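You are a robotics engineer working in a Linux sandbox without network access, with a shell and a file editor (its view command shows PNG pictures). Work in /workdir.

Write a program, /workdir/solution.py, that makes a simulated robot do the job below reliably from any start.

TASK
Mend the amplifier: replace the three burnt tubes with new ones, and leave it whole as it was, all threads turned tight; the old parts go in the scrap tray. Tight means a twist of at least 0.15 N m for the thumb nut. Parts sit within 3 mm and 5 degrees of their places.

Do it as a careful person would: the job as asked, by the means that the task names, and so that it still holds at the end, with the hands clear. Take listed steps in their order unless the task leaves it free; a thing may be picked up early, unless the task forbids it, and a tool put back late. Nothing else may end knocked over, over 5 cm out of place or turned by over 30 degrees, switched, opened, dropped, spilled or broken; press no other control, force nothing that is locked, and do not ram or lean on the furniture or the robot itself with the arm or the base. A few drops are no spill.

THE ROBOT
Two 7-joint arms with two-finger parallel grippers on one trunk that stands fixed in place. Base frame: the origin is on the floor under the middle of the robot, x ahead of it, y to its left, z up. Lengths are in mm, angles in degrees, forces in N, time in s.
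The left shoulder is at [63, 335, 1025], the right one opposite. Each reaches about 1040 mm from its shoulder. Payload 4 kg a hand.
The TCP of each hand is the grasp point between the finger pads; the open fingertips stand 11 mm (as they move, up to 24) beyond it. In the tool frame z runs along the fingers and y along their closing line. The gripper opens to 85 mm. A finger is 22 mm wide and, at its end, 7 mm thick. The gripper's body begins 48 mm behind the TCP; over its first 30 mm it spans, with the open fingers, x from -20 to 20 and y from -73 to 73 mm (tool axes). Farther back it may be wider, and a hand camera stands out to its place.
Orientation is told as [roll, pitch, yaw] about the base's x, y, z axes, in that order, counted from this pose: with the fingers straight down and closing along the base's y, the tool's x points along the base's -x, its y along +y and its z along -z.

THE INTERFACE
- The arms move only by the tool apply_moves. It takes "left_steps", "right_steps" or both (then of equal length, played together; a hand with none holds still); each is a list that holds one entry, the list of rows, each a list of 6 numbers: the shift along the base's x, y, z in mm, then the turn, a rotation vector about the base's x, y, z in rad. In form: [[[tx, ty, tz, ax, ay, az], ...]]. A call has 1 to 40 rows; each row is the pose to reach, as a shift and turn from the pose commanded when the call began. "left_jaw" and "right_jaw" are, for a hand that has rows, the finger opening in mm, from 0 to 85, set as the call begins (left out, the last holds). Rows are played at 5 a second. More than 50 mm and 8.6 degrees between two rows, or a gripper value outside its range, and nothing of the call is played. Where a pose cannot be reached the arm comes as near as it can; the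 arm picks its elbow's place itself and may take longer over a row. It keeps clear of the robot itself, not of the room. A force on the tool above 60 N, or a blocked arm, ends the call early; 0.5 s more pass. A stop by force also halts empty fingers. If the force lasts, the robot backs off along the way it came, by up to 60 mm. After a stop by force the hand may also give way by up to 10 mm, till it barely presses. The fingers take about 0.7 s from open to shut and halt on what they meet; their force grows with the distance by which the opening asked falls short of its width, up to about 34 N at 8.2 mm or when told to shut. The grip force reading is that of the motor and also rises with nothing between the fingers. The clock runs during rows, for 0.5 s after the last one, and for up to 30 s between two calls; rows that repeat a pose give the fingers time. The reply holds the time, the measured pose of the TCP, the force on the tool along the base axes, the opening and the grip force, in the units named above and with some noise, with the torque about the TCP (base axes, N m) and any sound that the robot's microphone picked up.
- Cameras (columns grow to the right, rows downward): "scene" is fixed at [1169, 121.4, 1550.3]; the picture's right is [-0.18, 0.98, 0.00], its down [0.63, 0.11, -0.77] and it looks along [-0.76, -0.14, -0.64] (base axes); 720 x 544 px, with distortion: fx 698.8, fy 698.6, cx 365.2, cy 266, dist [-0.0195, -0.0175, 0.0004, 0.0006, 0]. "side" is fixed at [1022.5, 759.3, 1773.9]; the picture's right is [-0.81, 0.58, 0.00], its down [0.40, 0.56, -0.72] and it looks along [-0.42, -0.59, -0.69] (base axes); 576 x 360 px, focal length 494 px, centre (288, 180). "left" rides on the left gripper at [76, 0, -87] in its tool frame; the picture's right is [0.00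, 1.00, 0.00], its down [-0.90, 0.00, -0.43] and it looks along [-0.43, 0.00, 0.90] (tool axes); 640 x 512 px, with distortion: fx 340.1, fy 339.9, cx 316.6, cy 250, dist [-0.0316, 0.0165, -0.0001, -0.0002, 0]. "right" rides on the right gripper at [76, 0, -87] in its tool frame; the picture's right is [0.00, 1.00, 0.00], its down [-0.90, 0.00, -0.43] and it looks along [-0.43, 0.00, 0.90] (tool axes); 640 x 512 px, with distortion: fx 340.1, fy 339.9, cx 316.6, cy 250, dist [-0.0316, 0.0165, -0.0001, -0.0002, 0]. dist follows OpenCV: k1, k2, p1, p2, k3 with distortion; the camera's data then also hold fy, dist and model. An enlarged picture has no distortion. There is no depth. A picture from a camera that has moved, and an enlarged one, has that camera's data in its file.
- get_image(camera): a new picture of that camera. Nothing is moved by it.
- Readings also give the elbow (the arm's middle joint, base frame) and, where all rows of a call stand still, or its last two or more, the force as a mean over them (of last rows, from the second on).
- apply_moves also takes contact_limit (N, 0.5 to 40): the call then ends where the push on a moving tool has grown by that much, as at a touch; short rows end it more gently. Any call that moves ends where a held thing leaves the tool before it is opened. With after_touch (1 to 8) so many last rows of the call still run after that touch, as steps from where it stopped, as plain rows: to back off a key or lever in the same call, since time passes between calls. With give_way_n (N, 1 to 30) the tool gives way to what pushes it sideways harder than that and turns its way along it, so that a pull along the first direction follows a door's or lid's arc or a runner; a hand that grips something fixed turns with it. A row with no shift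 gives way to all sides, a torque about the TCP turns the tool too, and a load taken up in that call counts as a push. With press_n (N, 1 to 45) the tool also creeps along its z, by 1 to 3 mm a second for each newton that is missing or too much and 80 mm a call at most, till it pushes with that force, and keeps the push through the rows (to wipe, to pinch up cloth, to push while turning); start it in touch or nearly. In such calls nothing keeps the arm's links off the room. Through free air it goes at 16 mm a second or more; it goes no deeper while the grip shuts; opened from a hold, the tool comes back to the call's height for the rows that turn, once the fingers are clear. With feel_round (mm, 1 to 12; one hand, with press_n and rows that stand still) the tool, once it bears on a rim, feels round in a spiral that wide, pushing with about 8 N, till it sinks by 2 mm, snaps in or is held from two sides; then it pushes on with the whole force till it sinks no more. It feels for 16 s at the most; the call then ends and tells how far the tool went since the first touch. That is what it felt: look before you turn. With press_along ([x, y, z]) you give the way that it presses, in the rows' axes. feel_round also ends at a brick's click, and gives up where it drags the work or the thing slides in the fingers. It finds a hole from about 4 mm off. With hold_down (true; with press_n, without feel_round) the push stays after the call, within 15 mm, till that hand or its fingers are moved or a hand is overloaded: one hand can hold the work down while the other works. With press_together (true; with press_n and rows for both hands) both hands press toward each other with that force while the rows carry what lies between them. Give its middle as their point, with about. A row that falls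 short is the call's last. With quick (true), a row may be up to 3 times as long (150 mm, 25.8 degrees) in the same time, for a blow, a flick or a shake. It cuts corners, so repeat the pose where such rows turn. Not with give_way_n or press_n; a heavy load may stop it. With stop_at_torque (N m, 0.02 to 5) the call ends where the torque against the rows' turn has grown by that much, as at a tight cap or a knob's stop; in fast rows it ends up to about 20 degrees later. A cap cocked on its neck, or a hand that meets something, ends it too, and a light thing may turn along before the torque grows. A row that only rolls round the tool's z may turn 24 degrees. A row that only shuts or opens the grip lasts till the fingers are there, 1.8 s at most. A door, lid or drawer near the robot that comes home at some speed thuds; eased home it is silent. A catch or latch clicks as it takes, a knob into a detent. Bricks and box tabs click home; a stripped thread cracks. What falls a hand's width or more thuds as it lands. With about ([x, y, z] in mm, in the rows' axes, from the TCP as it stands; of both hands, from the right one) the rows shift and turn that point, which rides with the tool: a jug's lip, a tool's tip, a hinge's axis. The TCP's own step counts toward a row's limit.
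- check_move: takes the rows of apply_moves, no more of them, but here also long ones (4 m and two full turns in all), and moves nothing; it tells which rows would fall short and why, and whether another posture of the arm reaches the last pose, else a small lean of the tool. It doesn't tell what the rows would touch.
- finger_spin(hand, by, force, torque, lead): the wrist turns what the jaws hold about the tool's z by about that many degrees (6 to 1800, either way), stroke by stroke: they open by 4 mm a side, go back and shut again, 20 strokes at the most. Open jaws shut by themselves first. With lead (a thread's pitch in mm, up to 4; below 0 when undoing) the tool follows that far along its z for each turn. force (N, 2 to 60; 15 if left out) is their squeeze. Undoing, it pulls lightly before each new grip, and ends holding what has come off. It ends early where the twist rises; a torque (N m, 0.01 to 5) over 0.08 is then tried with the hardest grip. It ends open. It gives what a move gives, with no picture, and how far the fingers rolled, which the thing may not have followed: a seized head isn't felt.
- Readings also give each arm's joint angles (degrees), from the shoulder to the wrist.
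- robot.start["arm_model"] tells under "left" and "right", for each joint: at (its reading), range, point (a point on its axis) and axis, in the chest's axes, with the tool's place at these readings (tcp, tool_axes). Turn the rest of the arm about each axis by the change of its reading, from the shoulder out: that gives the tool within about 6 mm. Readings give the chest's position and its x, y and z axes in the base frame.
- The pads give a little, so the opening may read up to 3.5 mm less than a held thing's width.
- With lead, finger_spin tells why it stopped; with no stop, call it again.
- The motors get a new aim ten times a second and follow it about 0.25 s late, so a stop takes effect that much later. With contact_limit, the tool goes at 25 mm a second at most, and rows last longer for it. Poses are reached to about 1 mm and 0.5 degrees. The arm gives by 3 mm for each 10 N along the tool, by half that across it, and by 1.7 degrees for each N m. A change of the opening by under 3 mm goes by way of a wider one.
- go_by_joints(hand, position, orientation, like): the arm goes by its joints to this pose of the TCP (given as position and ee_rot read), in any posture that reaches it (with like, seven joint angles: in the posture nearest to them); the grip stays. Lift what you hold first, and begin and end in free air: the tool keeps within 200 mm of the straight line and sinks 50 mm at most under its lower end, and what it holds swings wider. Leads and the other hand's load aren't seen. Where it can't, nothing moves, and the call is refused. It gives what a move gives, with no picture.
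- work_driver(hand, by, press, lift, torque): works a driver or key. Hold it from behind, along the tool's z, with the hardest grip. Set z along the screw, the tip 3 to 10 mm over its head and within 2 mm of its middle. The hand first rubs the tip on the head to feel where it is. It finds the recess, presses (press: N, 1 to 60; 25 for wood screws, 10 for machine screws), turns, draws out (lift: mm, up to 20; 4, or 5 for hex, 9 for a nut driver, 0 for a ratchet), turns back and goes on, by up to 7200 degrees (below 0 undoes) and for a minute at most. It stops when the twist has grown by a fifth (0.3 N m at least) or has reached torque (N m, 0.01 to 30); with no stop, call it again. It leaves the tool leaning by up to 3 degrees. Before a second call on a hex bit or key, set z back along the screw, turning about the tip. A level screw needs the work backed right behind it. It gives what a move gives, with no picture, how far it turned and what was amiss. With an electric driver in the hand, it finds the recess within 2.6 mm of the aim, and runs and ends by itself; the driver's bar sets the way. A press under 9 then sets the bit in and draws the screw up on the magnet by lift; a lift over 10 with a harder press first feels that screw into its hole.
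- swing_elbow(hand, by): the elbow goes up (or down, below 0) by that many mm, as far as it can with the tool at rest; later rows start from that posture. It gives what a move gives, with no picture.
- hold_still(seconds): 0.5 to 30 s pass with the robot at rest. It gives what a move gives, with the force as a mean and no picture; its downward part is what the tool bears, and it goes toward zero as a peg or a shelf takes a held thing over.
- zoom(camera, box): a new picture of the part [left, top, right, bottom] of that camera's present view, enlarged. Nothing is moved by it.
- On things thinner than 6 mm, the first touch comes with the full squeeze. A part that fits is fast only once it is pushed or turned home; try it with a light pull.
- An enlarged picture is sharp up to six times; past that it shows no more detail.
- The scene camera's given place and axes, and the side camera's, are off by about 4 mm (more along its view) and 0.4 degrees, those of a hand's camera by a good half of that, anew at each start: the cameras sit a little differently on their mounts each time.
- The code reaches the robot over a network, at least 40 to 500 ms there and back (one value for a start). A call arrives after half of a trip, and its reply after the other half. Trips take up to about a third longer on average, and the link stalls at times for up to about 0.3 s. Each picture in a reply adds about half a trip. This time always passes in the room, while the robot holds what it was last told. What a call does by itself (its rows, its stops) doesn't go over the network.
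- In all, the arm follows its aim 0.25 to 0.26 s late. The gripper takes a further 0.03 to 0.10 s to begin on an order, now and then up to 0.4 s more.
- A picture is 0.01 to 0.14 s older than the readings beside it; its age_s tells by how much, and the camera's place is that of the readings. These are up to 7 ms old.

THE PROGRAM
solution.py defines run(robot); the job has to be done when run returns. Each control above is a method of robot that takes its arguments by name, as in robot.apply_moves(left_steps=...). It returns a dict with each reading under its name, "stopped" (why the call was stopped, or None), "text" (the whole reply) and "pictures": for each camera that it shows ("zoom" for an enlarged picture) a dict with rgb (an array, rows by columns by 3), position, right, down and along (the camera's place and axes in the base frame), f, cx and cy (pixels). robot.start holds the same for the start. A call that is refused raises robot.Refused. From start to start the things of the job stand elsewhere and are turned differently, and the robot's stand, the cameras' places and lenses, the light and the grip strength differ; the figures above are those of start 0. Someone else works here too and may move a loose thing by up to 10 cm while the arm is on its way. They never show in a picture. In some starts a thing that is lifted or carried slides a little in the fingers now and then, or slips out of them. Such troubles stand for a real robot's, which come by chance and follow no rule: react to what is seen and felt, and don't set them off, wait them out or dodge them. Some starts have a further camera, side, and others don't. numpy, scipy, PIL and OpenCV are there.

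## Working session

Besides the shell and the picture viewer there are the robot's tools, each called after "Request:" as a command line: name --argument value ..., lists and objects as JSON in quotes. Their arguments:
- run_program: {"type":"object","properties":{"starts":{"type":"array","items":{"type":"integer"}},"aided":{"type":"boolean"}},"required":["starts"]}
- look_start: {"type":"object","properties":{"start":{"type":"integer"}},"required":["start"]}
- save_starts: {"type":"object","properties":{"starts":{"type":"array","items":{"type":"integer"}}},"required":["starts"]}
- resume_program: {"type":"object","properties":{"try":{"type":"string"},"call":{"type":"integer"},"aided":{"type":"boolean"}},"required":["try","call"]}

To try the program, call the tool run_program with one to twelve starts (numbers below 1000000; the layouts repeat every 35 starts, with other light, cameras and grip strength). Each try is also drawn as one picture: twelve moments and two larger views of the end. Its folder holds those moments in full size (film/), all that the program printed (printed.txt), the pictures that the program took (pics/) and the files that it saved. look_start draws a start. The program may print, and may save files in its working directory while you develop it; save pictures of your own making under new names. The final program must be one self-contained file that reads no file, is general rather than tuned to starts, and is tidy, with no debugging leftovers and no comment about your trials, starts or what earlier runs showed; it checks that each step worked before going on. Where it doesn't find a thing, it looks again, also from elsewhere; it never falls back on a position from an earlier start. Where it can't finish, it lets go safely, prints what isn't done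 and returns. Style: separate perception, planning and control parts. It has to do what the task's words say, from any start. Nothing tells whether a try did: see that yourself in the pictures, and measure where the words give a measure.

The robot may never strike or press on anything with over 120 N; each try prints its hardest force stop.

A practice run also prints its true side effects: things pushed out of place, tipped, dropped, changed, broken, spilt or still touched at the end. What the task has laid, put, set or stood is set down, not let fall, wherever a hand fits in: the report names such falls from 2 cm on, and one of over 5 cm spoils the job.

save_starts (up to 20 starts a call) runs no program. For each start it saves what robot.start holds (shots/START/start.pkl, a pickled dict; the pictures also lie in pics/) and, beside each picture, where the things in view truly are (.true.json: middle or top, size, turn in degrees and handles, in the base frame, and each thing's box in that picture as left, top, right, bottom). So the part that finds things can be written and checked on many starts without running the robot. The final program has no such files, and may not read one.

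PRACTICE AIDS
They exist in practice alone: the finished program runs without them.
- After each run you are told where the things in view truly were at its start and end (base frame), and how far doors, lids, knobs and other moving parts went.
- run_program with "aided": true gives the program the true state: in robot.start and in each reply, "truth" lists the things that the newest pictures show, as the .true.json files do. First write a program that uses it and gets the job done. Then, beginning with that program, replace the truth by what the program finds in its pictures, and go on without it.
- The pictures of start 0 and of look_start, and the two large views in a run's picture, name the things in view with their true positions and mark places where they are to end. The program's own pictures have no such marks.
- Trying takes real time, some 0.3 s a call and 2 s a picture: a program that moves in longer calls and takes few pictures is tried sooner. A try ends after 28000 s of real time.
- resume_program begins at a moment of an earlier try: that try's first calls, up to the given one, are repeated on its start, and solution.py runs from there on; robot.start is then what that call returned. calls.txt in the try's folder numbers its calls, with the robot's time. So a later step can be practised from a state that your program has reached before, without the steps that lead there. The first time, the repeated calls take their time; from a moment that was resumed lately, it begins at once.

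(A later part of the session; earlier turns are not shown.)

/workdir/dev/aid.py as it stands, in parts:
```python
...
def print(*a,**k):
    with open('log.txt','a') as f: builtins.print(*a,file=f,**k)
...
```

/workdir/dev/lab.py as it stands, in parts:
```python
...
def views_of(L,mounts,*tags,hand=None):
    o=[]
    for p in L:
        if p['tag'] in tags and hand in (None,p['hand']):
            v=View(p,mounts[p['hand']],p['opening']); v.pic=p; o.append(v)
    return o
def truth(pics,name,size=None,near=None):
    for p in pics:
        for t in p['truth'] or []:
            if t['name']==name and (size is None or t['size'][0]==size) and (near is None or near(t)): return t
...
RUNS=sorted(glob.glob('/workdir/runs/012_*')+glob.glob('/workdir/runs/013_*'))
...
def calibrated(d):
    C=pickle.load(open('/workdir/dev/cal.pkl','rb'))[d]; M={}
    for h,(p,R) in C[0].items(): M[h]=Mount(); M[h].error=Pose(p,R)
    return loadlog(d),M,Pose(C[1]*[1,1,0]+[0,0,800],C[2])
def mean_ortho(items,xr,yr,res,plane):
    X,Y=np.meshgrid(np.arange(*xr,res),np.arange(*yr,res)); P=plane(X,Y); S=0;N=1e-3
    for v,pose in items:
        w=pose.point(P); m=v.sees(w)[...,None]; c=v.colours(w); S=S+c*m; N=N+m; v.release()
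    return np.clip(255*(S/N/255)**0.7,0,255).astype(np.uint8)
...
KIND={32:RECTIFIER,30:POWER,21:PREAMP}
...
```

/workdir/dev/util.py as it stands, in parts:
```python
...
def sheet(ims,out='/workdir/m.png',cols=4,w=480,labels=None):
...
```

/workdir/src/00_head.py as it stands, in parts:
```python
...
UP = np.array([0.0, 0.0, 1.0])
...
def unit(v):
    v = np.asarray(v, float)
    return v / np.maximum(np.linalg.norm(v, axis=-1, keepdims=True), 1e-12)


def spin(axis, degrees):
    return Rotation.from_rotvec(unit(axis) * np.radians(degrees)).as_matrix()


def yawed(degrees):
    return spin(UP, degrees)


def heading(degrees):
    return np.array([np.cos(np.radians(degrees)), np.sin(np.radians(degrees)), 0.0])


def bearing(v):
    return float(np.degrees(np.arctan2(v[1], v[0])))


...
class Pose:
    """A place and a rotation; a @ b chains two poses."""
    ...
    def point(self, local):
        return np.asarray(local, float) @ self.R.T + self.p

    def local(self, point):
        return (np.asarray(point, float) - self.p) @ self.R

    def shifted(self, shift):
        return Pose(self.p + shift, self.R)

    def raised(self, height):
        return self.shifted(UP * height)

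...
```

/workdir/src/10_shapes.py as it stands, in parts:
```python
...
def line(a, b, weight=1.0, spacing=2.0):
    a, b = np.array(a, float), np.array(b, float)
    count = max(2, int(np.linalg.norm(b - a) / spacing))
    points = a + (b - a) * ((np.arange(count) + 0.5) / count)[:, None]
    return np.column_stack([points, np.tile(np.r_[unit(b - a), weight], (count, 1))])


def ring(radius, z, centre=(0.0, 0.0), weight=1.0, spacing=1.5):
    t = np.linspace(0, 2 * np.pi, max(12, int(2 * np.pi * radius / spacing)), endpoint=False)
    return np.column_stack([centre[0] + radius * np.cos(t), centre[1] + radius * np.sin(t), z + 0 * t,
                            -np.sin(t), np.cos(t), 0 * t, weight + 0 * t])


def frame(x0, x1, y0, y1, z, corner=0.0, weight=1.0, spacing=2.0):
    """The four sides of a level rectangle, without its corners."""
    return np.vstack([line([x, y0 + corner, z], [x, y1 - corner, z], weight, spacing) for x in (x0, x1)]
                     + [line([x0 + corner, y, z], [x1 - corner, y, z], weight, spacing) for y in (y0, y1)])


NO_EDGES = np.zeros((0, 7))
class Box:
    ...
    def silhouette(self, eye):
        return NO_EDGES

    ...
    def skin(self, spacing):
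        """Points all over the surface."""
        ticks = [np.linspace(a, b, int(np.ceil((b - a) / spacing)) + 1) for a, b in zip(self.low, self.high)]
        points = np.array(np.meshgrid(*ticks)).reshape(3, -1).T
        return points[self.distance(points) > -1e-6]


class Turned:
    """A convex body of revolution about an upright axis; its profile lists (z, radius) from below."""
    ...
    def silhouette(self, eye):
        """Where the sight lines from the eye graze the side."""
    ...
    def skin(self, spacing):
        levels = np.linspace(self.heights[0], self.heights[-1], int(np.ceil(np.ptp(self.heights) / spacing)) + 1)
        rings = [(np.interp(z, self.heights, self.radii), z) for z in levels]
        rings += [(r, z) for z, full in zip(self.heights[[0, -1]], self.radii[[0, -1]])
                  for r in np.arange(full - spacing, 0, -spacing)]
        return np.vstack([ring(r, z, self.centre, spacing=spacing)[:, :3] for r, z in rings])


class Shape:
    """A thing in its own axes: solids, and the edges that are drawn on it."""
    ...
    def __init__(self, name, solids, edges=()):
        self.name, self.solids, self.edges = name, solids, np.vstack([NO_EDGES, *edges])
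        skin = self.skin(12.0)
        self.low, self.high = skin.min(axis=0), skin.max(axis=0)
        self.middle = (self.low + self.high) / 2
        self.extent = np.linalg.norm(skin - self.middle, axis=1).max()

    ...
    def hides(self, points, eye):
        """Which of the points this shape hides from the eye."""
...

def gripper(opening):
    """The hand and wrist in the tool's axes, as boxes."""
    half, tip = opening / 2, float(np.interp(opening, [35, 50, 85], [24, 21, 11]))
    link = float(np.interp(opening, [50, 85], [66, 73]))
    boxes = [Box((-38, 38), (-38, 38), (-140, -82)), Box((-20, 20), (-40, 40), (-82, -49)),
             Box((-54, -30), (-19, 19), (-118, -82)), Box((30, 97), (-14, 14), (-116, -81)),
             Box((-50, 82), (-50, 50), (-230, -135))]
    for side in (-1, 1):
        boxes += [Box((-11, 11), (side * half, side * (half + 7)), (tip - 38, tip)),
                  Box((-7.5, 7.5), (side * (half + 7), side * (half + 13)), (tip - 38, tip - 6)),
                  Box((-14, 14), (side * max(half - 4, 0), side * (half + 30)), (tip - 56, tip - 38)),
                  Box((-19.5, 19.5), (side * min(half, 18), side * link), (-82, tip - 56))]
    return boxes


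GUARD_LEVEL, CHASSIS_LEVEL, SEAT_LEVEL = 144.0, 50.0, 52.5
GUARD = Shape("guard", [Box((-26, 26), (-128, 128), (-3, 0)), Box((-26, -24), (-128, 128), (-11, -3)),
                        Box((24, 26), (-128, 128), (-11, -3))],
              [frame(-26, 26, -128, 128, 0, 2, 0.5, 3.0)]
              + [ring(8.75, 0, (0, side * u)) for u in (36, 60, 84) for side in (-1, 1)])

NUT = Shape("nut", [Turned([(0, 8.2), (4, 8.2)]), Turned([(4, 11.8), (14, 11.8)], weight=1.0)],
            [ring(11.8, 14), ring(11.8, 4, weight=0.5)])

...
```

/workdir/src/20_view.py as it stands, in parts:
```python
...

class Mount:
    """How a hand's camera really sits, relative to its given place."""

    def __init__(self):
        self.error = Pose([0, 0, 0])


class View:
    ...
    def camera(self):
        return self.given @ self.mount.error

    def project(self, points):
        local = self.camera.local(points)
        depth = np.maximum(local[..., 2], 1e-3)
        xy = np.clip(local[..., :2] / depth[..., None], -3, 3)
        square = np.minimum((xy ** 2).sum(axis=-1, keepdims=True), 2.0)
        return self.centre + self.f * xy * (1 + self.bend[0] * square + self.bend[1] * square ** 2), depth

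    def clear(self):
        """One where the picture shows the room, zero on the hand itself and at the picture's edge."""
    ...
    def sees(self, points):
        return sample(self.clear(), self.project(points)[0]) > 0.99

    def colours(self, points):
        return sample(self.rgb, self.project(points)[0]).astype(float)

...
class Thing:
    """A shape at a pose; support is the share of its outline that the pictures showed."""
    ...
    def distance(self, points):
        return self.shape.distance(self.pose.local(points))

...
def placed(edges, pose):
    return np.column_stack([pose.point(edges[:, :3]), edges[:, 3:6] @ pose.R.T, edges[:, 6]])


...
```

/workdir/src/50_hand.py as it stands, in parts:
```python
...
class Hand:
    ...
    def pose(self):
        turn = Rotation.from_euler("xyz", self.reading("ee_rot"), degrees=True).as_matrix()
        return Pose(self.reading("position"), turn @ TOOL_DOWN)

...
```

View /workdir/m.png

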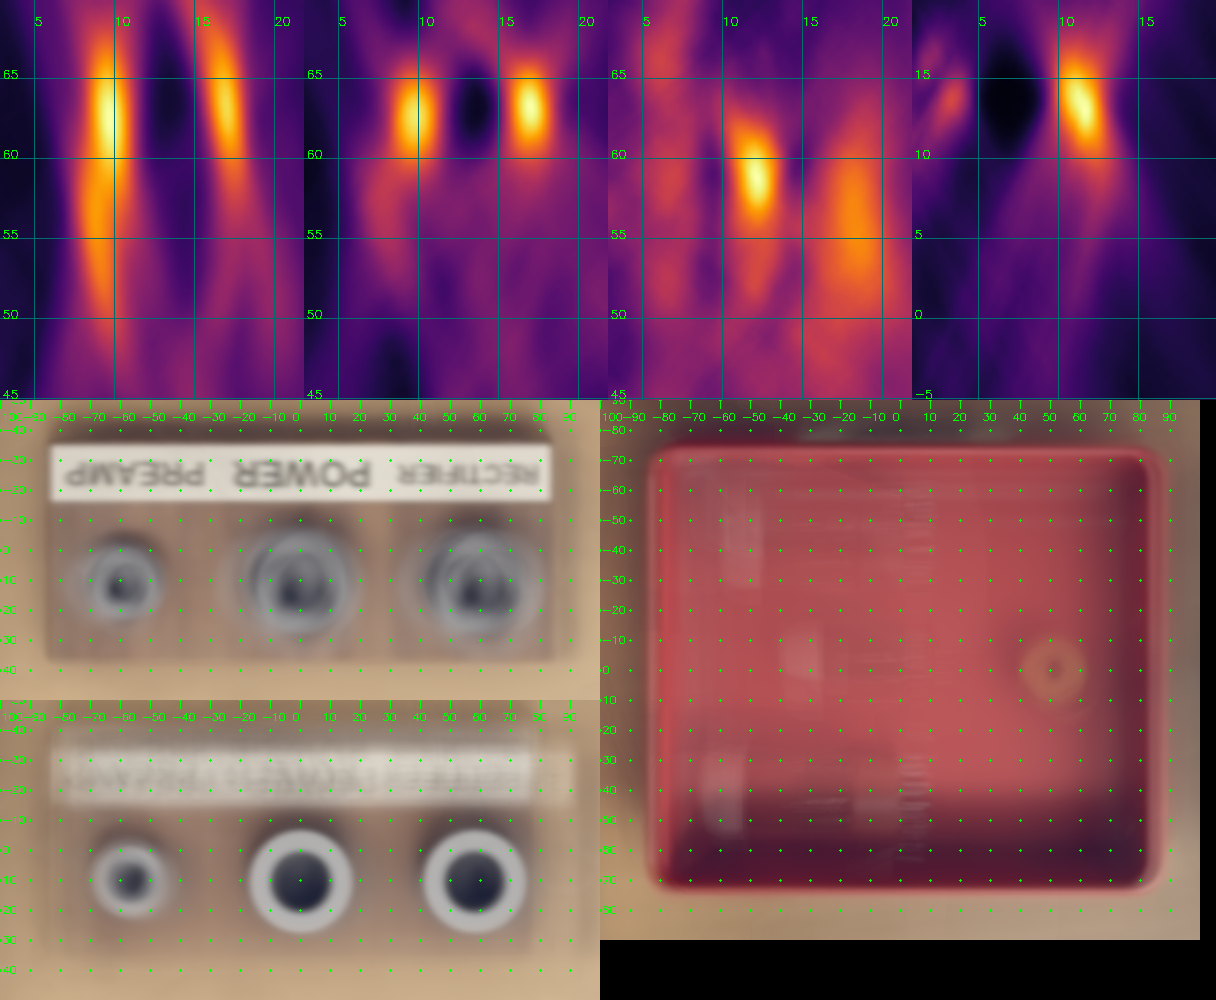

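```bash
cd /workdir && python - <<'E'
s=open('src/10_shapes.py').read()
s=s.replace('''NUT = Shape("nut", [Turned([(0, 8.2), (4, 8.2)]), Turned([(4, 11.8), (14, 11.8)], weight=1.0)],
            [ring(11.8, 14), ring(11.8, 4, weight=0.5)])''','''NUT = Shape("thumb nut", [Turned([(0, 8.2), (4, 8.2)]), Turned([(4, 11.8), (13.4, 11.8)], weight=1.0)],
            [ring(11.7, 13.4, spacing=1.0), ring(3.3, 13.5, spacing=1.0), ring(11.8, 4, weight=0.5, spacing=1.0)])

TRAY_FLOOR = 4.0
TRAY = Shape("scrap tray", [Box((-75, 75), (-85, 85), (0, TRAY_FLOOR))]
             + [Box((side * 71, side * 75), (-85, 85), (0, 30)) for side in (-1, 1)]
             + [Box((-75, 75), (side * 81, side * 85), (0, 30)) for side in (-1, 1)],
             [frame(-74.5, 74.5, -84.5, 84.5, 29.8, 12, spacing=3.0)])


def socket(centre, level, large):
    """The solid and the two rims of a tube socket that stands on this level."""
    top, outer, inner = (level + 12.7, 17.0, 9.75) if large else (level + 8.8, 12.25, 7.0)
    return Turned([(level, outer), (top, outer)], centre), np.vstack([ring(outer, top, centre), ring(inner, top, centre)])


def holder_shape():
    solids, rims = zip(*[socket((10, u), 13.6, u >= 0) for u in (-58, 0, 58)])
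    return Shape("tube holder", [Box((-37.5, 37.5), (-85, 85), (0, 14)), *solids],
                 [*rims, frame(-35, -16.5, -83.5, 83.5, 14.2, spacing=3.0)])


def amplifier_shape():
    """The origin lies on the bench under the stud; x runs to the back and y along the row of tubes."""
    solids, edges = map(list, zip(*[socket((0, u), CHASSIS_LEVEL, u > 0) for u in (-82, -40, 36, 82)]))
    solids += [Box((-40.5, 99.5), (-123, 123), (0, CHASSIS_LEVEL)), Box((-56, -40), (-104, -76), (10, 40))]
    edges += [line([x, -120, CHASSIS_LEVEL], [x, 120, CHASSIS_LEVEL], 0.5, 3.0) for x in (-40.5, 99.5)]
    for u, top in ((-115, 152), (0, 160), (115, 152)):
        solids += [Turned([(CHASSIS_LEVEL, 5), (140, 5)], (0, u)), Turned([(140, 3), (top, 3)], (0, u))]
    for side in (-1, 1):
        solids += [Box((-43, 102), (side * 123, side * 135), (0, 52)), Box((49, 93), (side * 52, side * 116), (50, 98))]
        edges += [line([-38, side * 123, 51], [97, side * 123, 51], 0.5, 3.0)]
        edges += [frame(49.5, 92.5, *sorted((side * 52.5, side * 115.5)), 97.8, 5, 0.3, 3.0)]
    return Shape("amplifier", solids, edges)


HOLDER, AMPLIFIER = holder_shape(), amplifier_shape()''')
open('src/10_shapes.py','w').write(s)
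E
cat > src/22_search.py <<'E'


class Floorplan:
    """The pictures laid onto level planes. An edge adds up over the views at its true height alone."""

    CELL, LEVEL_STEP, COARSE = 2.0, 4.0, 4

    def __init__(self, views, low, high, others=()):
        self.views, self.others, self.low = views, others, np.array(low[:2], float)
        self.size = (np.ceil((np.array(high[:2]) - self.low) / self.CELL / self.COARSE) * self.COARSE).astype(int)
        self.fields, self.hidden, self.soft = {}, {}, {}

    def lattice(self, z, every):
        ticks = [self.low[i] + self.CELL * (np.arange(0, self.size[i], every) + (every - 1) / 2) for i in (0, 1)]
        x, y = np.meshgrid(*ticks, indexing="ij")
        return np.stack([x, y, z + 0 * x], axis=-1)

    def warp(self, view, z):
        """One view's picture on the plane at height z, and where it is valid."""
        uv, depth = view.project(self.lattice(z, self.COARSE))
        uv = cv2.resize(uv.astype(np.float32), tuple(self.size[::-1]))
        if view not in self.soft:
            blur = max(0.5, 0.45 * self.CELL * view.f[0] / max(view.camera.p[2] - z, 100.0))
            self.soft[view] = cv2.GaussianBlur(view.rgb, (0, 0), blur)
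        valid = cv2.remap(view.clear(), uv, None, cv2.INTER_LINEAR) > 0.99
        key = (view, round(z / 30))
        if key not in self.hidden:
            points = self.lattice(z, self.COARSE)
            rays = unit(view.camera.p - points)
            hidden = rays[..., 2] < 0.6
            for other in self.others:
                near = ~hidden & (np.linalg.norm(points - other.middle, axis=-1) < other.shape.extent + 110)
                hidden[near] = other.hides(points[near], view.camera.p)
            self.hidden[key] = np.kron(hidden, np.ones((self.COARSE, self.COARSE), bool))
        return cv2.remap(self.soft[view], uv, None, cv2.INTER_LINEAR).astype(np.float32), valid & ~self.hidden[key]

    def field(self, level):
        if level not in self.fields:
            total, count = np.zeros((*self.size, 2), np.float32), np.zeros(self.size, np.float32)
            for view in self.views:
                image, valid = self.warp(view, level * self.LEVEL_STEP)
                valid = cv2.erode(valid.astype(np.float32), np.ones((3, 3)))
                gy, gx = (cv2.Scharr(image, cv2.CV_32F, *order, scale=1 / 32) for order in ((1, 0), (0, 1)))
                mean = np.full((1, 3), 1 / 3, np.float32)
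                a, b = cv2.transform(gx * gx - gy * gy, mean), cv2.transform(2 * gx * gy, mean)
                gain = valid / (cv2.magnitude(a, b) + (0.04 * (cv2.transform(image, mean) + 50.0)) ** 2)
                total += np.dstack([a * gain, b * gain])
                count += valid
            self.fields[level] = total / (count[..., None] + 0.7)
        return self.fields[level]

    def score(self, shape, rest):
        """How well the shape's edges are met when it rests like this over each cell."""
        edges = placed(shape.plan(rest), rest)
        edges = edges[np.abs(edges[:, 5]) < 0.7]
        along = unit(edges[:, 3:5])
        doubled = np.column_stack([along[:, 1] ** 2 - along[:, 0] ** 2, -2 * along[:, 0] * along[:, 1]]) * edges[:, 6:]
        levels = np.round(edges[:, 2] / self.LEVEL_STEP).astype(int)
        cells = np.round(edges[:, :2] / self.CELL).astype(int)
        total = np.zeros(self.size, np.float32)
        for level in np.unique(levels):
            here = levels == level
            radius = np.abs(cells[here]).max()
            kernel = np.zeros((2 * radius + 1, 2 * radius + 1, 2), np.float32)
            np.add.at(kernel, tuple((cells[here] + radius).T), doubled[here])
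            for k in (0, 1):
                total += cv2.filter2D(self.field(level)[..., k], -1, kernel[..., k], borderType=cv2.BORDER_CONSTANT)
        return total / edges[:, 6].sum()

    def search(self, shape, rests, count, apart=12.0):
        """The best places for a shape, over all these ways to rest."""
        best, which = np.full(self.size, -1.0), np.zeros(self.size, int)
        for i, rest in enumerate(rests):
            score = self.score(shape, rest)
            which[score > best] = i
            best = np.maximum(best, score)
        cells = np.argwhere(best == ndimage.maximum_filter(best, int(2 * apart / self.CELL) + 1))
        cells = cells[np.argsort(-best[tuple(cells.T)])[:count]]
        return [Thing(shape, rests[which[i, j]].shifted([*(self.low + self.CELL * np.array([i, j])), 0]), best[i, j])
                for i, j in cells]


def resting(shape, R, z):
    """The shape turned by R, with its middle over the origin and its lowest point at height z."""
    middle = R @ shape.middle
    return Pose([-middle[0], -middle[1], z - (shape.skin(4.0) @ R.T)[:, 2].min()], R)


def upright(shape, z, yaws=(0.0,)):
    return [resting(shape, yawed(yaw), z) for yaw in yaws]


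def lying(shape, z, tilt=90.0, step=15.0):
    first = resting(shape, spin([0, 1, 0], tilt), z)
    return [Pose([0, 0, 0], yawed(yaw)) @ first for yaw in np.arange(0, 360, step)]
E
python - <<'E'
s=open('/workdir/src/10_shapes.py').read()
s=s.replace('''

def gripper(''','''
    def plan(self, rest):
        """The edges as seen from above, each weighted by the share of slanted views that show it."""
        up = rest.R[2]
        key = tuple(np.round(up, 3))
        if key not in self.plans:
            edges = np.vstack([self.edges] + [solid.silhouette(self.middle + 900 * up) for solid in self.solids])
            eyes = [self.middle + (400 * UP + 180 * heading(yaw)) @ rest.R for yaw in range(0, 360, 60)]
            edges[:, 6] *= np.mean([~self.hides(edges[:, :3], eye) for eye in eyes], axis=0)
            self.plans[key] = edges[edges[:, 6] > 0]
        return self.plans[key]


def gripper(''').replace("np.vstack([NO_EDGES, *edges])\n","np.vstack([NO_EDGES, *edges])\n        self.plans = {}\n")
open('/workdir/src/10_shapes.py','w').write(s)
E
cat > /tmp/a.py <<'E'
exec(open('/workdir/dev/lab.py').read())
for d in RUNS:
    L,M,A=calibrated(d); t0=time.time(); o=d[-8:]
    F=Floorplan(views_of(L,{h:Mount() for h in M},'over'),(440,-300),(760,200))
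    c=F.search(GUARD,upright(GUARD,933,np.arange(-40,41,3)),2,30); o+=f' guard {(c[0].pose.p-A.p)[:2]} {c[0].support:.2f} {c[1].support:.2f}'
    amp=[Thing(AMPLIFIER,A),Thing(GUARD,A.raised(144))]
    F=Floorplan(views_of(L,M,'over','scan',hand='right'),(440,-600),(860,A.p[1]-120),amp); t=truth(L,'scrap tray')
    c=F.search(TRAY,upright(TRAY,800,np.arange(-90,90,4)),2,30); o+=f' tray {(c[0].pose.p-t["centre"])[:2]} {c[0].support:.2f} {c[1].support:.2f}'
    F=Floorplan(views_of(L,M,'scan'),(420,A.p[1]-160),(870,A.p[1]+580),amp); t=truth(L,'tube holder')
    c=F.search(HOLDER,upright(HOLDER,800,np.arange(-60,60,4)),2,30); o+=f' holder {(c[0].pose.p-t["centre"])[:2]} {c[0].support:.2f} {c[1].support:.2f}'
    print(o,round(time.time()-t0,1))
    for size,K in KIND.items():
        t=truth(L,'tube',size,lambda t:t['centre'][2]<870)
        if t is None: print('   unseen',size); continue
        R=upright(K.new,800)+upright(K.new,814) if t['tilt']<10 else lying(K.new,800)
        c=F.search(K.new,R,30); e=[np.hypot(*(x.middle-t['centre'])[:2]) for x in c]; k=int(np.argmin(e))
        print('   ',size,'L' if t['tilt']>10 else 'S','rank',k,'err %.1f'%e[k],'%.2f'%c[k].support,np.array([x.support for x in c[:6]]),round(time.time()-t0,1))
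E
python /tmp/a.py
```

```text
2_start0 guard [-1.61  1.87] 0.47 0.27 tray [-1. -1.] 0.65 0.51 holder [0.   1.13] 0.66 0.43 4.4
    32 S rank 1 err 0.1 0.36 [0.38 0.36 0.33 0.29 0.18 0.18] 5.6
    30 S rank 1 err 1.0 0.37 [0.37 0.37 0.32 0.31 0.19 0.19] 6.0
    21 L rank 13 err 61.5 0.26 [0.32 0.31 0.31 0.3  0.3  0.29] 7.6
_start11 guard [1.77 1.72] 0.49 0.26 tray [ 0. -1.] 0.60 0.35 holder [1.   1.28] 0.74 0.45 4.3
    32 L rank 17 err 43.3 0.24 [0.31 0.3  0.28 0.28 0.27 0.26] 8.1
    30 S rank 2 err 0.7 0.26 [0.35 0.33 0.26 0.23 0.18 0.15] 9.0
    21 S rank 4 err 2.0 0.25 [0.32 0.32 0.29 0.26 0.25 0.2 ] 9.3
_start13 guard [-1.42 -0.78] 0.48 0.24 tray [-2. -1.] 0.60 0.53 holder [-1.   -1.22] 0.68 0.46 4.4
    32 S rank 2 err 1.0 0.29 [0.34 0.33 0.29 0.17 0.17 0.16] 5.5
    30 S rank 4 err 1.6 0.19 [0.33 0.31 0.23 0.2  0.19 0.17] 5.8
    21 L rank 4 err 0.2 0.28 [0.33 0.31 0.28 0.28 0.28 0.27] 7.5
2_start2 guard [0.25 0.75] 0.50 0.26 tray [ 0. -3.] 0.64 0.53 holder [0.   0.25] 0.66 0.43 4.7
    32 S rank 0 err 1.3 0.33 [0.33 0.31 0.28 0.19 0.15 0.13] 5.9
    30 S rank 3 err 0.8 0.24 [0.33 0.31 0.26 0.24 0.16 0.14] 6.2
    21 S rank 1 err 1.0 0.29 [0.31 0.29 0.27 0.22 0.21 0.2 ] 6.4
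_start21 guard [1.2  0.51] 0.47 0.25 tray [-1. -1.] 0.59 0.35 holder [ 0.   -0.51] 0.66 0.44 4.3
    32 S rank 0 err 2.5 0.37 [0.37 0.35 0.3  0.21 0.2  0.18] 5.6
    30 S rank 2 err 1.5 0.28 [0.3  0.29 0.28 0.26 0.19 0.19] 5.9
    21 S rank 0 err 1.5 0.29 [0.29 0.25 0.23 0.23 0.23 0.22] 6.1
_start28 guard [-2.78  1.78] 0.48 0.27 tray [-1.  0.] 0.53 0.35 holder [0.   1.22] 0.77 0.45 4.3
    32 S rank 2 err 1.2 0.23 [0.32 0.29 0.23 0.21 0.2  0.19] 5.5
    30 L rank 17 err 1.6 0.24 [0.33 0.33 0.32 0.31 0.31 0.3 ] 8.4
    21 S rank 0 err 1.0 0.31 [0.31 0.28 0.27 0.25 0.24 0.23] 8.6
_start31 guard [ 1.9  -0.61] 0.37 0.23 tray [ 0. -3.] 0.65 0.47 holder [1.   1.61] 0.76 0.46 5.0
    32 L rank 5 err 0.6 0.29 [0.32 0.31 0.3  0.29 0.29 0.29] 8.4
    30 S rank 0 err 1.1 0.34 [0.34 0.34 0.31 0.24 0.2  0.15] 9.2
    21 S rank 0 err 1.1 0.40 [0.4  0.35 0.34 0.29 0.25 0.25] 9.4
_start33 guard [ 0.05 -3.51] 0.46 0.29 tray [ 1. -1.] 0.64 0.52 holder [0.   0.51] 0.57 0.36 4.0
    32 S rank 0 err 2.1 0.29 [0.29 0.26 0.2  0.18 0.18 0.14] 5.3
    30 S rank 2 err 1.1 0.23 [0.26 0.26 0.23 0.2  0.19 0.16] 5.6
    21 S rank 0 err 0.5 0.34 [0.34 0.26 0.24 0.24 0.23 0.21] 5.8
_start34 guard [ 1.32 -1.93] 0.48 0.26 tray [0. 0.] 0.66 0.37 holder [0.   0.93] 0.69 0.44 4.2
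    32 L rank 22 err 0.9 0.23 [0.34 0.32 0.31 0.3  0.29 0.29] 7.2
    30 L rank 14 err 0.1 0.25 [0.34 0.32 0.32 0.31 0.31 0.3 ] 9.5
    21 S rank 0 err 1.0 0.37 [0.37 0.35 0.3  0.24 0.21 0.2 ] 10.2
2_start5 guard [ 0.33 -0.05] 0.55 0.26 tray [0. 0.] 0.61 0.29 holder [0.   0.05] 0.64 0.43 3.9
    32 S rank 1 err 1.4 0.29 [0.34 0.29 0.29 0.22 0.15 0.13] 5.2
    30 S rank 2 err 1.0 0.27 [0.32 0.29 0.27 0.25 0.16 0.13] 5.5
    21 S rank 2 err 2.0 0.26 [0.35 0.29 0.26 0.23 0.21 0.19] 5.7
2_start6 guard [-2.76 -0.7 ] 0.49 0.27 tray [-1. -1.] 0.57 0.35 holder [-1.   1.7] 0.76 0.43 4.0
    32 S rank 1 err 1.7 0.36 [0.37 0.36 0.31 0.26 0.19 0.18] 5.3
    30 S rank 1 err 0.7 0.30 [0.34 0.3  0.29 0.27 0.2  0.2 ] 5.6
    21 L rank 17 err 89.6 0.25 [0.32 0.32 0.31 0.31 0.31 0.3 ] 7.5
2_start8 guard [0.73 2.2 ] 0.44 0.27 tray [-2.  0.] 0.50 0.38 holder [-2.   1.8] 0.71 0.43 3.8
    32 S rank 2 err 0.2 0.31 [0.36 0.34 0.31 0.28 0.16 0.15] 4.9
    30 S rank 0 err 1.0 0.37 [0.37 0.36 0.32 0.24 0.18 0.14] 5.2
    21 S rank 0 err 1.0 0.35 [0.35 0.33 0.27 0.25 0.23 0.22] 5.4
3_start1 guard [-2.55  0.53] 0.51 0.27 tray [-1. -1.] 0.67 0.42 holder [0.   0.47] 0.73 0.44 4.5
    32 S rank 0 err 1.8 0.33 [0.33 0.32 0.31 0.31 0.21 0.19] 5.7
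    30 S rank 0 err 1.5 0.33 [0.33 0.31 0.3  0.24 0.24 0.19] 5.9
    21 S rank 0 err 1.8 0.36 [0.36 0.34 0.3  0.27 0.23 0.21] 6.1
_start17 guard [ 1.75 -2.16] 0.31 0.19 tray [-2. -1.] 0.51 0.34 holder [0.   0.16] 0.67 0.44 4.3
    32 S rank 3 err 1.0 0.28 [0.32 0.31 0.29 0.28 0.18 0.15] 5.4
    30 S rank 1 err 1.8 0.31 [0.31 0.31 0.31 0.24 0.2  0.18] 5.6
    21 S rank 0 err 0.8 0.38 [0.38 0.29 0.28 0.28 0.26 0.25] 5.8
_start22 guard [3.6  2.38] 0.44 0.26 tray [ 0. -2.] 0.65 0.41 holder [ 0.   -1.38] 0.72 0.44 4.2
    32 S rank 1 err 0.4 0.35 [0.37 0.35 0.29 0.22 0.18 0.18] 5.4
    30 S rank 3 err 2.6 0.25 [0.36 0.27 0.27 0.25 0.2  0.18] 5.7
    21 S rank 0 err 2.4 0.39 [0.39 0.33 0.27 0.24 0.23 0.22] 5.8
_start25 guard [-0.72 -3.49] 0.46 0.25 tray [ 0. -3.] 0.64 0.37 holder [ 1.   -0.51] 0.68 0.44 4.6
    32 S rank 1 err 1.8 0.40 [0.42 0.4  0.3  0.29 0.22 0.18] 5.8
    30 S rank 1 err 0.5 0.32 [0.36 0.32 0.32 0.28 0.23 0.19] 6.1
    21 S rank 1 err 1.5 0.30 [0.38 0.3  0.28 0.27 0.24 0.22] 6.2
_start26 guard [-0.8   0.52] 0.43 0.29 tray [0. 0.] 0.64 0.53 holder [0.   2.48] 0.70 0.42 4.3
    32 S rank 0 err 2.5 0.36 [0.36 0.36 0.35 0.26 0.22 0.18] 5.5
    30 S rank 2 err 2.7 0.30 [0.34 0.32 0.3  0.29 0.22 0.19] 5.8
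    21 S rank 0 err 2.7 0.35 [0.35 0.33 0.32 0.28 0.23 0.2 ] 6.0
_start29 guard [-1.46  1.33] 0.50 0.26 tray [ 0. -1.] 0.68 0.38 holder [0.   1.67] 0.69 0.44 4.1
    32 S rank 0 err 0.7 0.40 [0.4  0.36 0.3  0.19 0.19 0.18] 5.5
    30 S rank 3 err 1.1 0.22 [0.33 0.32 0.28 0.22 0.21 0.19] 5.9
    21 S rank 0 err 2.1 0.30 [0.3  0.3  0.27 0.26 0.26 0.24] 6.1
3_start4 guard [0.4  2.09] 0.37 0.25 tray [0. 0.] 0.56 0.34 holder [-1.    0.91] 0.71 0.43 4.5
    32 S rank 0 err 2.0 0.39 [0.39 0.37 0.35 0.32 0.2  0.19] 5.7
    30 S rank 0 err 1.5 0.37 [0.37 0.33 0.32 0.27 0.21 0.2 ] 6.1
    21 S rank 8 err 1.0 0.20 [0.31 0.3  0.28 0.26 0.25 0.24] 6.2
3_start7 guard [ 3.11 -0.46] 0.48 0.29 tray [2. 0.] 0.56 0.43 holder [ 1.   -0.54] 0.78 0.45 4.8
    32 S rank 1 err 1.1 0.36 [0.38 0.36 0.35 0.2  0.18 0.18] 5.9
    30 S rank 3 err 1.1 0.21 [0.36 0.36 0.28 0.21 0.2  0.18] 6.2
    21 S rank 1 err 1.1 0.31 [0.34 0.31 0.26 0.25 0.2  0.2 ] 6.3
```

```bash
cd /workdir && cat > /tmp/a.py <<'E'
exec(open('/workdir/dev/lab.py').read())
ims=[]
for d in RUNS[:12]:
    L,M,A=calibrated(d)
    for size,K in KIND.items():
        t=truth(L,'tube',size,lambda t:t['centre'][2]<870)
        if t['tilt']<10: continue
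        c=np.array(t['centre']); print(d,t)
        V=[v for v in views_of(L,M,'scan') if v.sees(c)]
        lev=lambda X,Y:np.stack([X,Y,0*X],-1)
        row=[mean_ortho([(v,Pose(c))],(-60,60),(-60,60),0.6,lev) for v in V[:5]]
        row+=[row[0]*0]*(5-len(row))+[mean_ortho([(v,Pose(c)) for v in V],(-60,60),(-60,60),0.6,lev)]
        V=[v for v in views_of(L,M,'tube') if np.abs(v.project(c)[0]-[320,256]).max()<60][:2]
        row+=[mean_ortho([(v,Pose(c))],(-60,60),(-60,60),0.6,lev) for v in V]+[row[0]*0]*(2-len(V))
        ims+=row
sheet(ims,cols=8,w=200)
E
python /tmp/a.py
```

```text
/workdir/runs/012_start0 {'name': 'tube', 'centre': [614.0, 301.0, 811.0], 'size': [21.0, 21.0, 53.0], 'yaw': -102.0, 'tilt': 90, 'foot_top_z': [797.0, 824.0]}
/workdir/runs/012_start11 {'name': 'tube', 'centre': [594.0, 168.0, 822.0], 'size': [32.0, 32.0, 78.0], 'yaw': -133.0, 'tilt': 106, 'foot_top_z': [796.0, 849.0]}
/workdir/runs/012_start13 {'name': 'tube', 'centre': [672.0, 345.0, 810.0], 'size': [21.0, 21.0, 53.0], 'yaw': -31.0, 'tilt': 90, 'foot_top_z': [797.0, 823.0]}
/workdir/runs/012_start28 {'name': 'tube', 'centre': [455.0, 87.0, 814.0], 'size': [30.0, 30.0, 74.0], 'yaw': -68.0, 'tilt': 96, 'foot_top_z': [789.0, 839.0]}
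/workdir/runs/012_start31 {'name': 'tube', 'centre': [702.0, 324.0, 816.0], 'size': [32.0, 32.0, 78.0], 'yaw': -74.0, 'tilt': 92, 'foot_top_z': [795.0, 836.0]}
/workdir/runs/012_start34 {'name': 'tube', 'centre': [698.0, 197.0, 816.0], 'size': [32.0, 32.0, 78.0], 'yaw': 87.0, 'tilt': 92, 'foot_top_z': [793.0, 838.0]}
/workdir/runs/012_start34 {'name': 'tube', 'centre': [730.0, 268.0, 814.0], 'size': [30.0, 30.0, 74.0], 'yaw': -120.0, 'tilt': 93, 'foot_top_z': [791.0, 837.0]}
/workdir/runs/012_start6 {'name': 'tube', 'centre': [524.0, 167.0, 810.0], 'size': [21.0, 21.0, 53.0], 'yaw': -94.0, 'tilt': 90, 'foot_top_z': [797.0, 823.0]}
```

View /workdir/m.png

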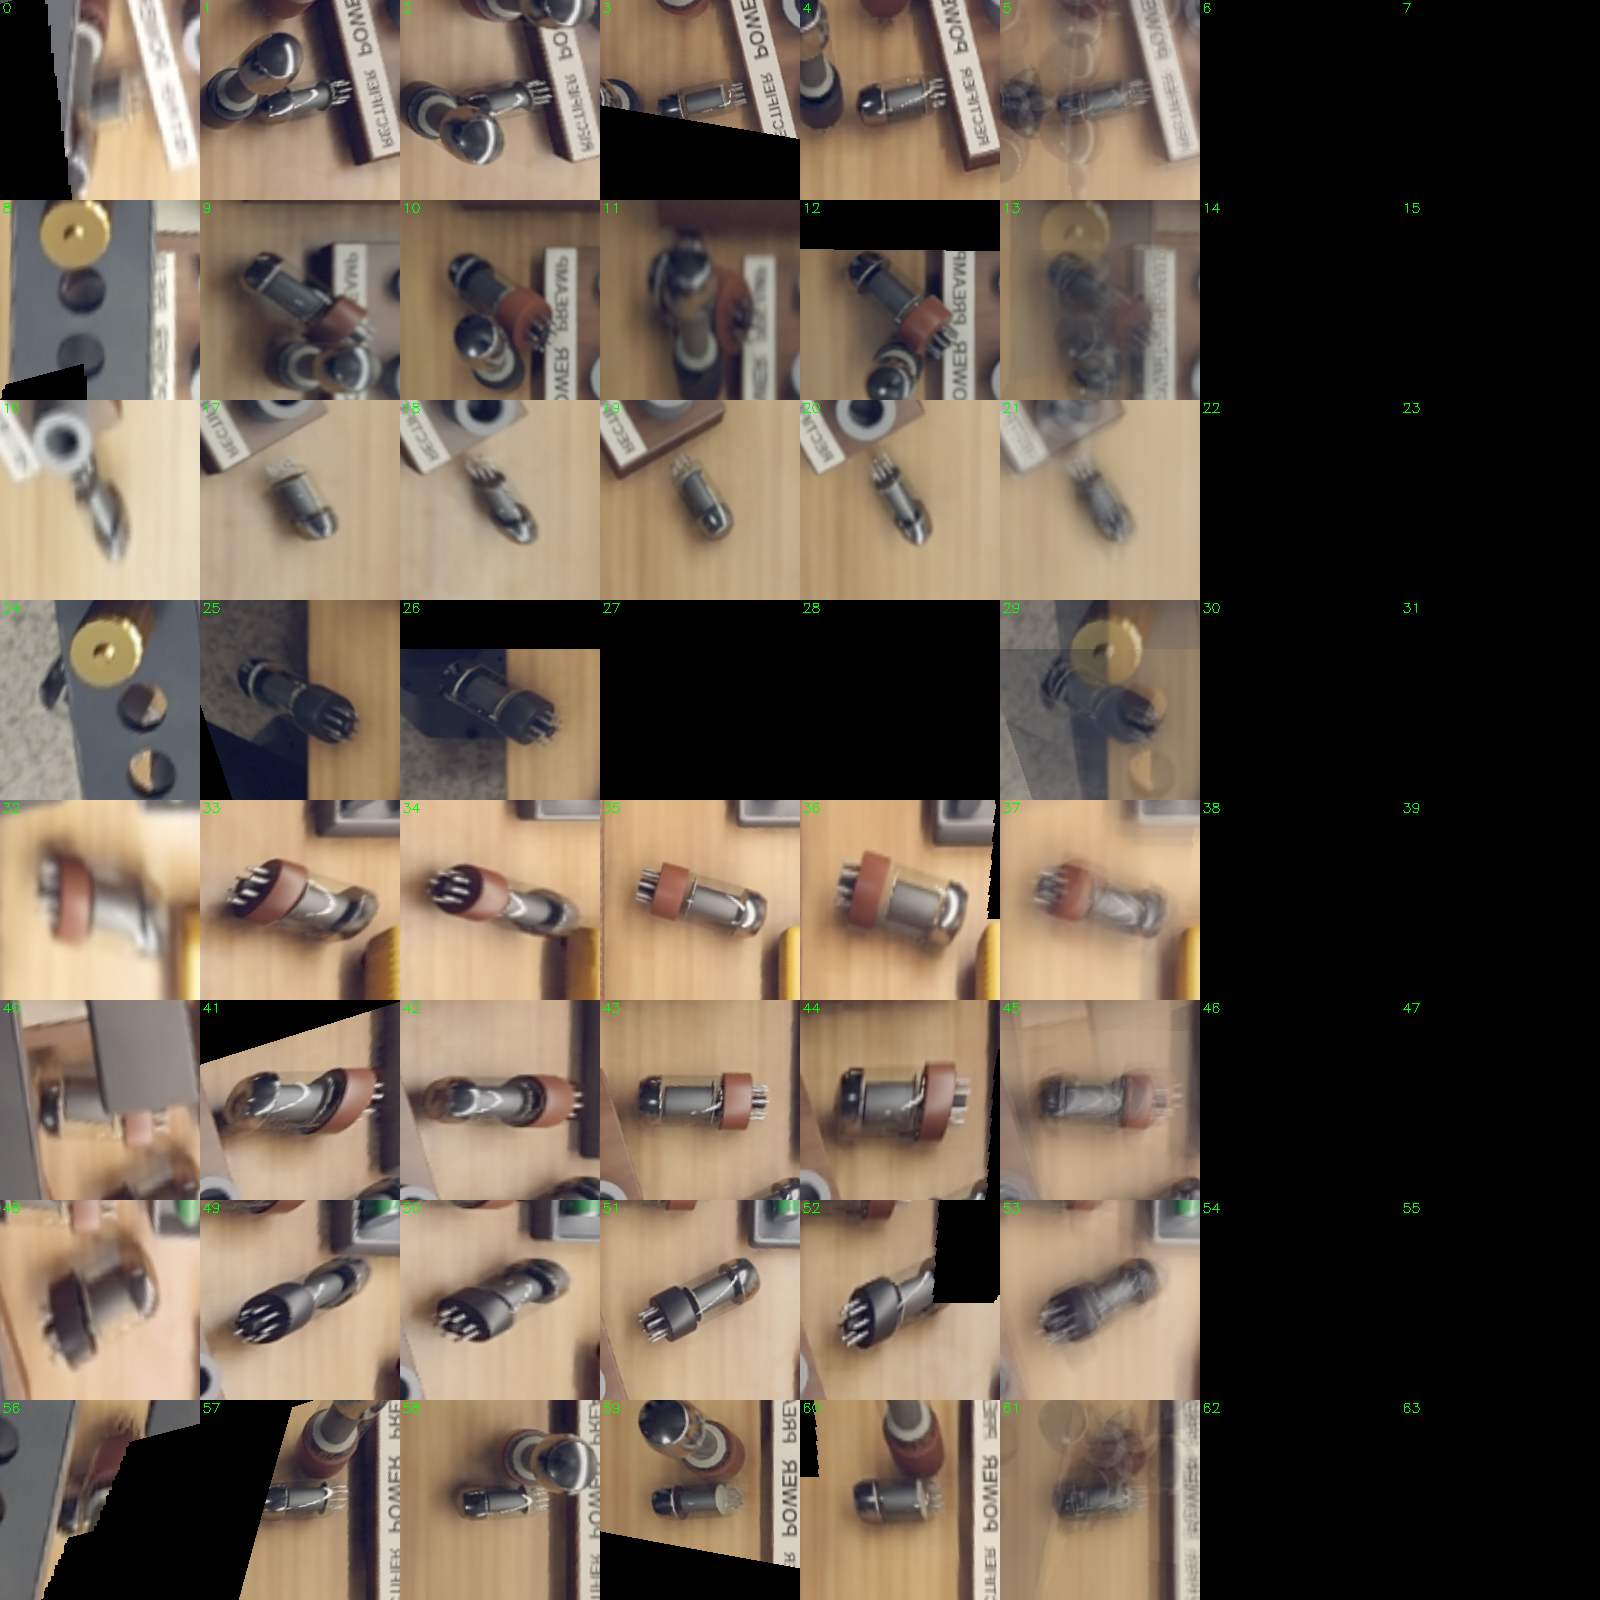

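```bash
cd /workdir && cat > /tmp/a.py <<'E'
exec(open('/workdir/dev/lab.py').read())
ims=[]
for d in [RUNS[i] for i in (0,1,2,5,6,13)]:
    L,M,A=calibrated(d)
    V=views_of(L,M,'scan',hand='left')
    X,Y=np.meshgrid(np.arange(470,860,2.),np.arange(A.p[1]-100,A.p[1]+580,2.)); P=np.stack([X,Y,800+0*X],-1)
    C=np.vstack([v.colours(P)[v.sees(P)] for v in V])
    s=(C[:,0]-C[:,2])/(C[:,0]+C[:,2]+10); g=(C[:,1]-(C[:,0]+C[:,2])/2)/(C[:,0]+C[:,2]+10); b=C.mean(1)
    for a,c,ra,rc in ((b,s,(0,255),(-0.2,0.7)),(s,g,(-0.2,0.7),(-0.2,0.2)),(b,g,(0,255),(-0.2,0.2))):
        H=np.histogram2d(c,a,100,(rc,ra))[0][::-1]; im=cv2.applyColorMap(np.clip(np.log1p(H)*32,0,255).astype(np.uint8),cv2.COLORMAP_INFERNO)[:,:,::-1]; ims.append(im)
sheet(ims,cols=6,w=280)
E
python /tmp/a.py
```

```text
(no output)
```

View /workdir/m.png

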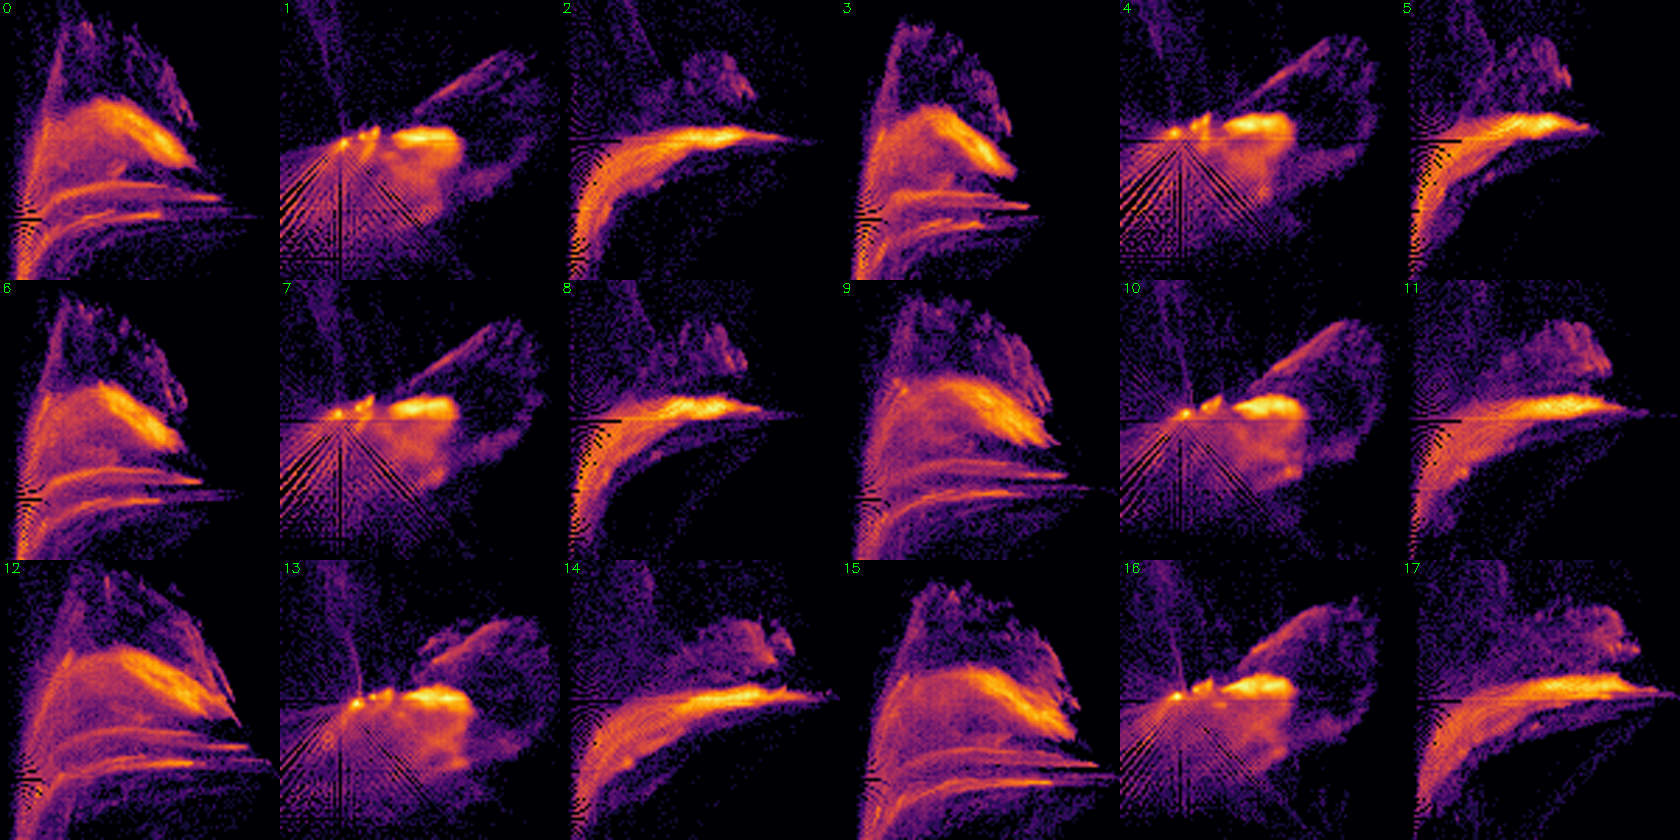

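```bash
cd /workdir && python - <<'E'
s=open('/workdir/src/20_view.py').read()
s=s.replace('''class Mount:
    """How a hand's camera really sits, relative to its given place."""

    def __init__(self):
        self.error = Pose([0, 0, 0])
''','''def tint(rgb):
    """Brightness, warmth (red over blue) and greenness of colours."""
    red, green, blue = np.moveaxis(np.asarray(rgb, np.float32), -1, 0)
    total = red + blue + 10
    return (red + green + blue) / 3, (red - blue) / total, (green - (red + blue) / 2) / total


class Mount:
    """What is learnt about a hand's camera: how it sits, and how the bench's wood looks to it."""

    def __init__(self):
        self.error = Pose([0, 0, 0])
        self.wood = None

    def learn_wood(self, colours):
        bright, warm, green = tint(colours)
        bands = [(np.abs(bright - level) < 10) & (warm > 0.15) for level in range(30, 250, 15)]
        self.wood = np.array([[np.median(v[band]) for v in (bright, warm, green)] for band in bands if band.sum() > 30]).T

    def against_wood(self, colours):
        """Warmth as a share of the wood's, and greenness beyond the wood's, at the same brightness."""
        bright, warm, green = tint(colours)
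        return warm / np.interp(bright, self.wood[0], self.wood[1]), green - np.interp(bright, self.wood[0], self.wood[2])

    def woodiness(self, colours):
        warm, green = self.against_wood(colours)
        return np.exp(-((warm - 1) / 0.35) ** 4 - (green / 0.035) ** 4).astype(np.float32)
''')
open('/workdir/src/20_view.py','w').write(s)
s=open('/workdir/src/22_search.py').read()
s=s.replace('''    def score(self''','''    def wood(self, level):
        """The share of views that show bare wood at each cell of a level."""
        if ("wood", level) not in self.fields:
            total, count = np.zeros(self.size, np.float32), np.zeros(self.size, np.float32)
            for view in self.views:
                image, valid = self.warp(view, level * self.LEVEL_STEP)
                total += view.mount.woodiness(image) * valid
                count += valid
            self.fields["wood", level] = (total + 0.15) / (count + 0.3)
        return self.fields["wood", level]

    def standing_out(self, shape, rest):
        """How much more wood there is round the shape than inside it, over each cell."""
        ticks = np.arange(-(shape.extent + 12) // self.CELL, 1) * self.CELL
        x, y = np.meshgrid(*[np.r_[ticks, -ticks[-2::-1]]] * 2, indexing="ij")
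        z = rest.point(shape.middle)[2]
        points = rest.local(np.stack([x, y, z + 0 * x], axis=-1))
        core = np.min([solid.distance(points) for solid in shape.solids if solid.opaque], axis=0) < -2.5
        halo = np.abs(shape.distance(points) - 6) < 3
        return cv2.filter2D(self.wood(round(z / self.LEVEL_STEP)), -1, halo / halo.sum() - core / core.sum())

    def score(self''').replace("count, apart=12.0):","count, apart=12.0, on_wood=0.0):").replace('''            score = self.score(shape, rest)
''','''            score = self.score(shape, rest) + (on_wood and on_wood * self.standing_out(shape, rest))
''')
open('/workdir/src/22_search.py','w').write(s)
E
cat >> dev/lab.py <<'E'
def learn(L,M,A):
    X,Y=np.meshgrid(np.arange(470,760,4.),np.arange(A.p[1]-400,A.p[1]+580,4.)); P=np.stack([X,Y,800+0*X],-1)
    for h in M: M[h].learn_wood(np.vstack([v.colours(P)[v.sees(P)] for v in views_of(L,M,'scan','over',hand=h)]))
E
cat > /tmp/a.py <<'E'
exec(open('/workdir/dev/lab.py').read())
ims=[]
for d in RUNS[:12]:
    L,M,A=calibrated(d); t0=time.time(); learn(L,M,A)
    amp=[Thing(AMPLIFIER,A),Thing(GUARD,A.raised(144))]
    F=Floorplan(views_of(L,M,'scan'),(420,A.p[1]-160),(870,A.p[1]+580),amp)
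    for size,K in KIND.items():
        t=truth(L,'tube',size,lambda t:t['centre'][2]<870)
        if t['tilt']<10: continue
        ims.append((F.wood(203)*255).astype(np.uint8))
        c=F.search(K.new,lying(K.new,800),30,on_wood=0.4); e=[np.hypot(*(x.middle-t['centre'])[:2]) for x in c]; k=int(np.argmin(e))
        print(d[-8:],size,'rank',k,'err %.1f'%e[k],'%.2f'%c[k].support,round(bearing(c[k].pose.axis)),t['yaw'],np.array([x.support for x in c[:6]]),round(time.time()-t0,1))
sheet(ims,cols=4,w=450)
E
python /tmp/a.py
```

```text
2_start0 21 rank 3 err 4.1 0.40 -15 -102.0 [0.43 0.42 0.41 0.4  0.39 0.39] 3.2
_start11 32 rank 23 err 14.6 0.26 -105 -133.0 [0.42 0.4  0.39 0.37 0.37 0.35] 5.0
_start13 21 rank 0 err 0.2 0.58 60 -31.0 [0.58 0.45 0.44 0.44 0.43 0.42] 2.6
_start28 30 rank 6 err 1.6 0.39 -150 -68.0 [0.45 0.44 0.43 0.42 0.41 0.4 ] 4.4
_start31 32 rank 0 err 0.6 0.60 15 -74.0 [0.6  0.43 0.41 0.38 0.38 0.38] 5.7
_start34 32 rank 0 err 0.9 0.51 180 87.0 [0.51 0.5  0.47 0.41 0.41 0.41] 5.0
_start34 30 rank 0 err 0.1 0.57 -30 -120.0 [0.57 0.48 0.42 0.41 0.41 0.4 ] 7.8
2_start6 21 rank 0 err 2.6 0.50 180 -94.0 [0.5  0.47 0.43 0.43 0.41 0.41] 2.8
```

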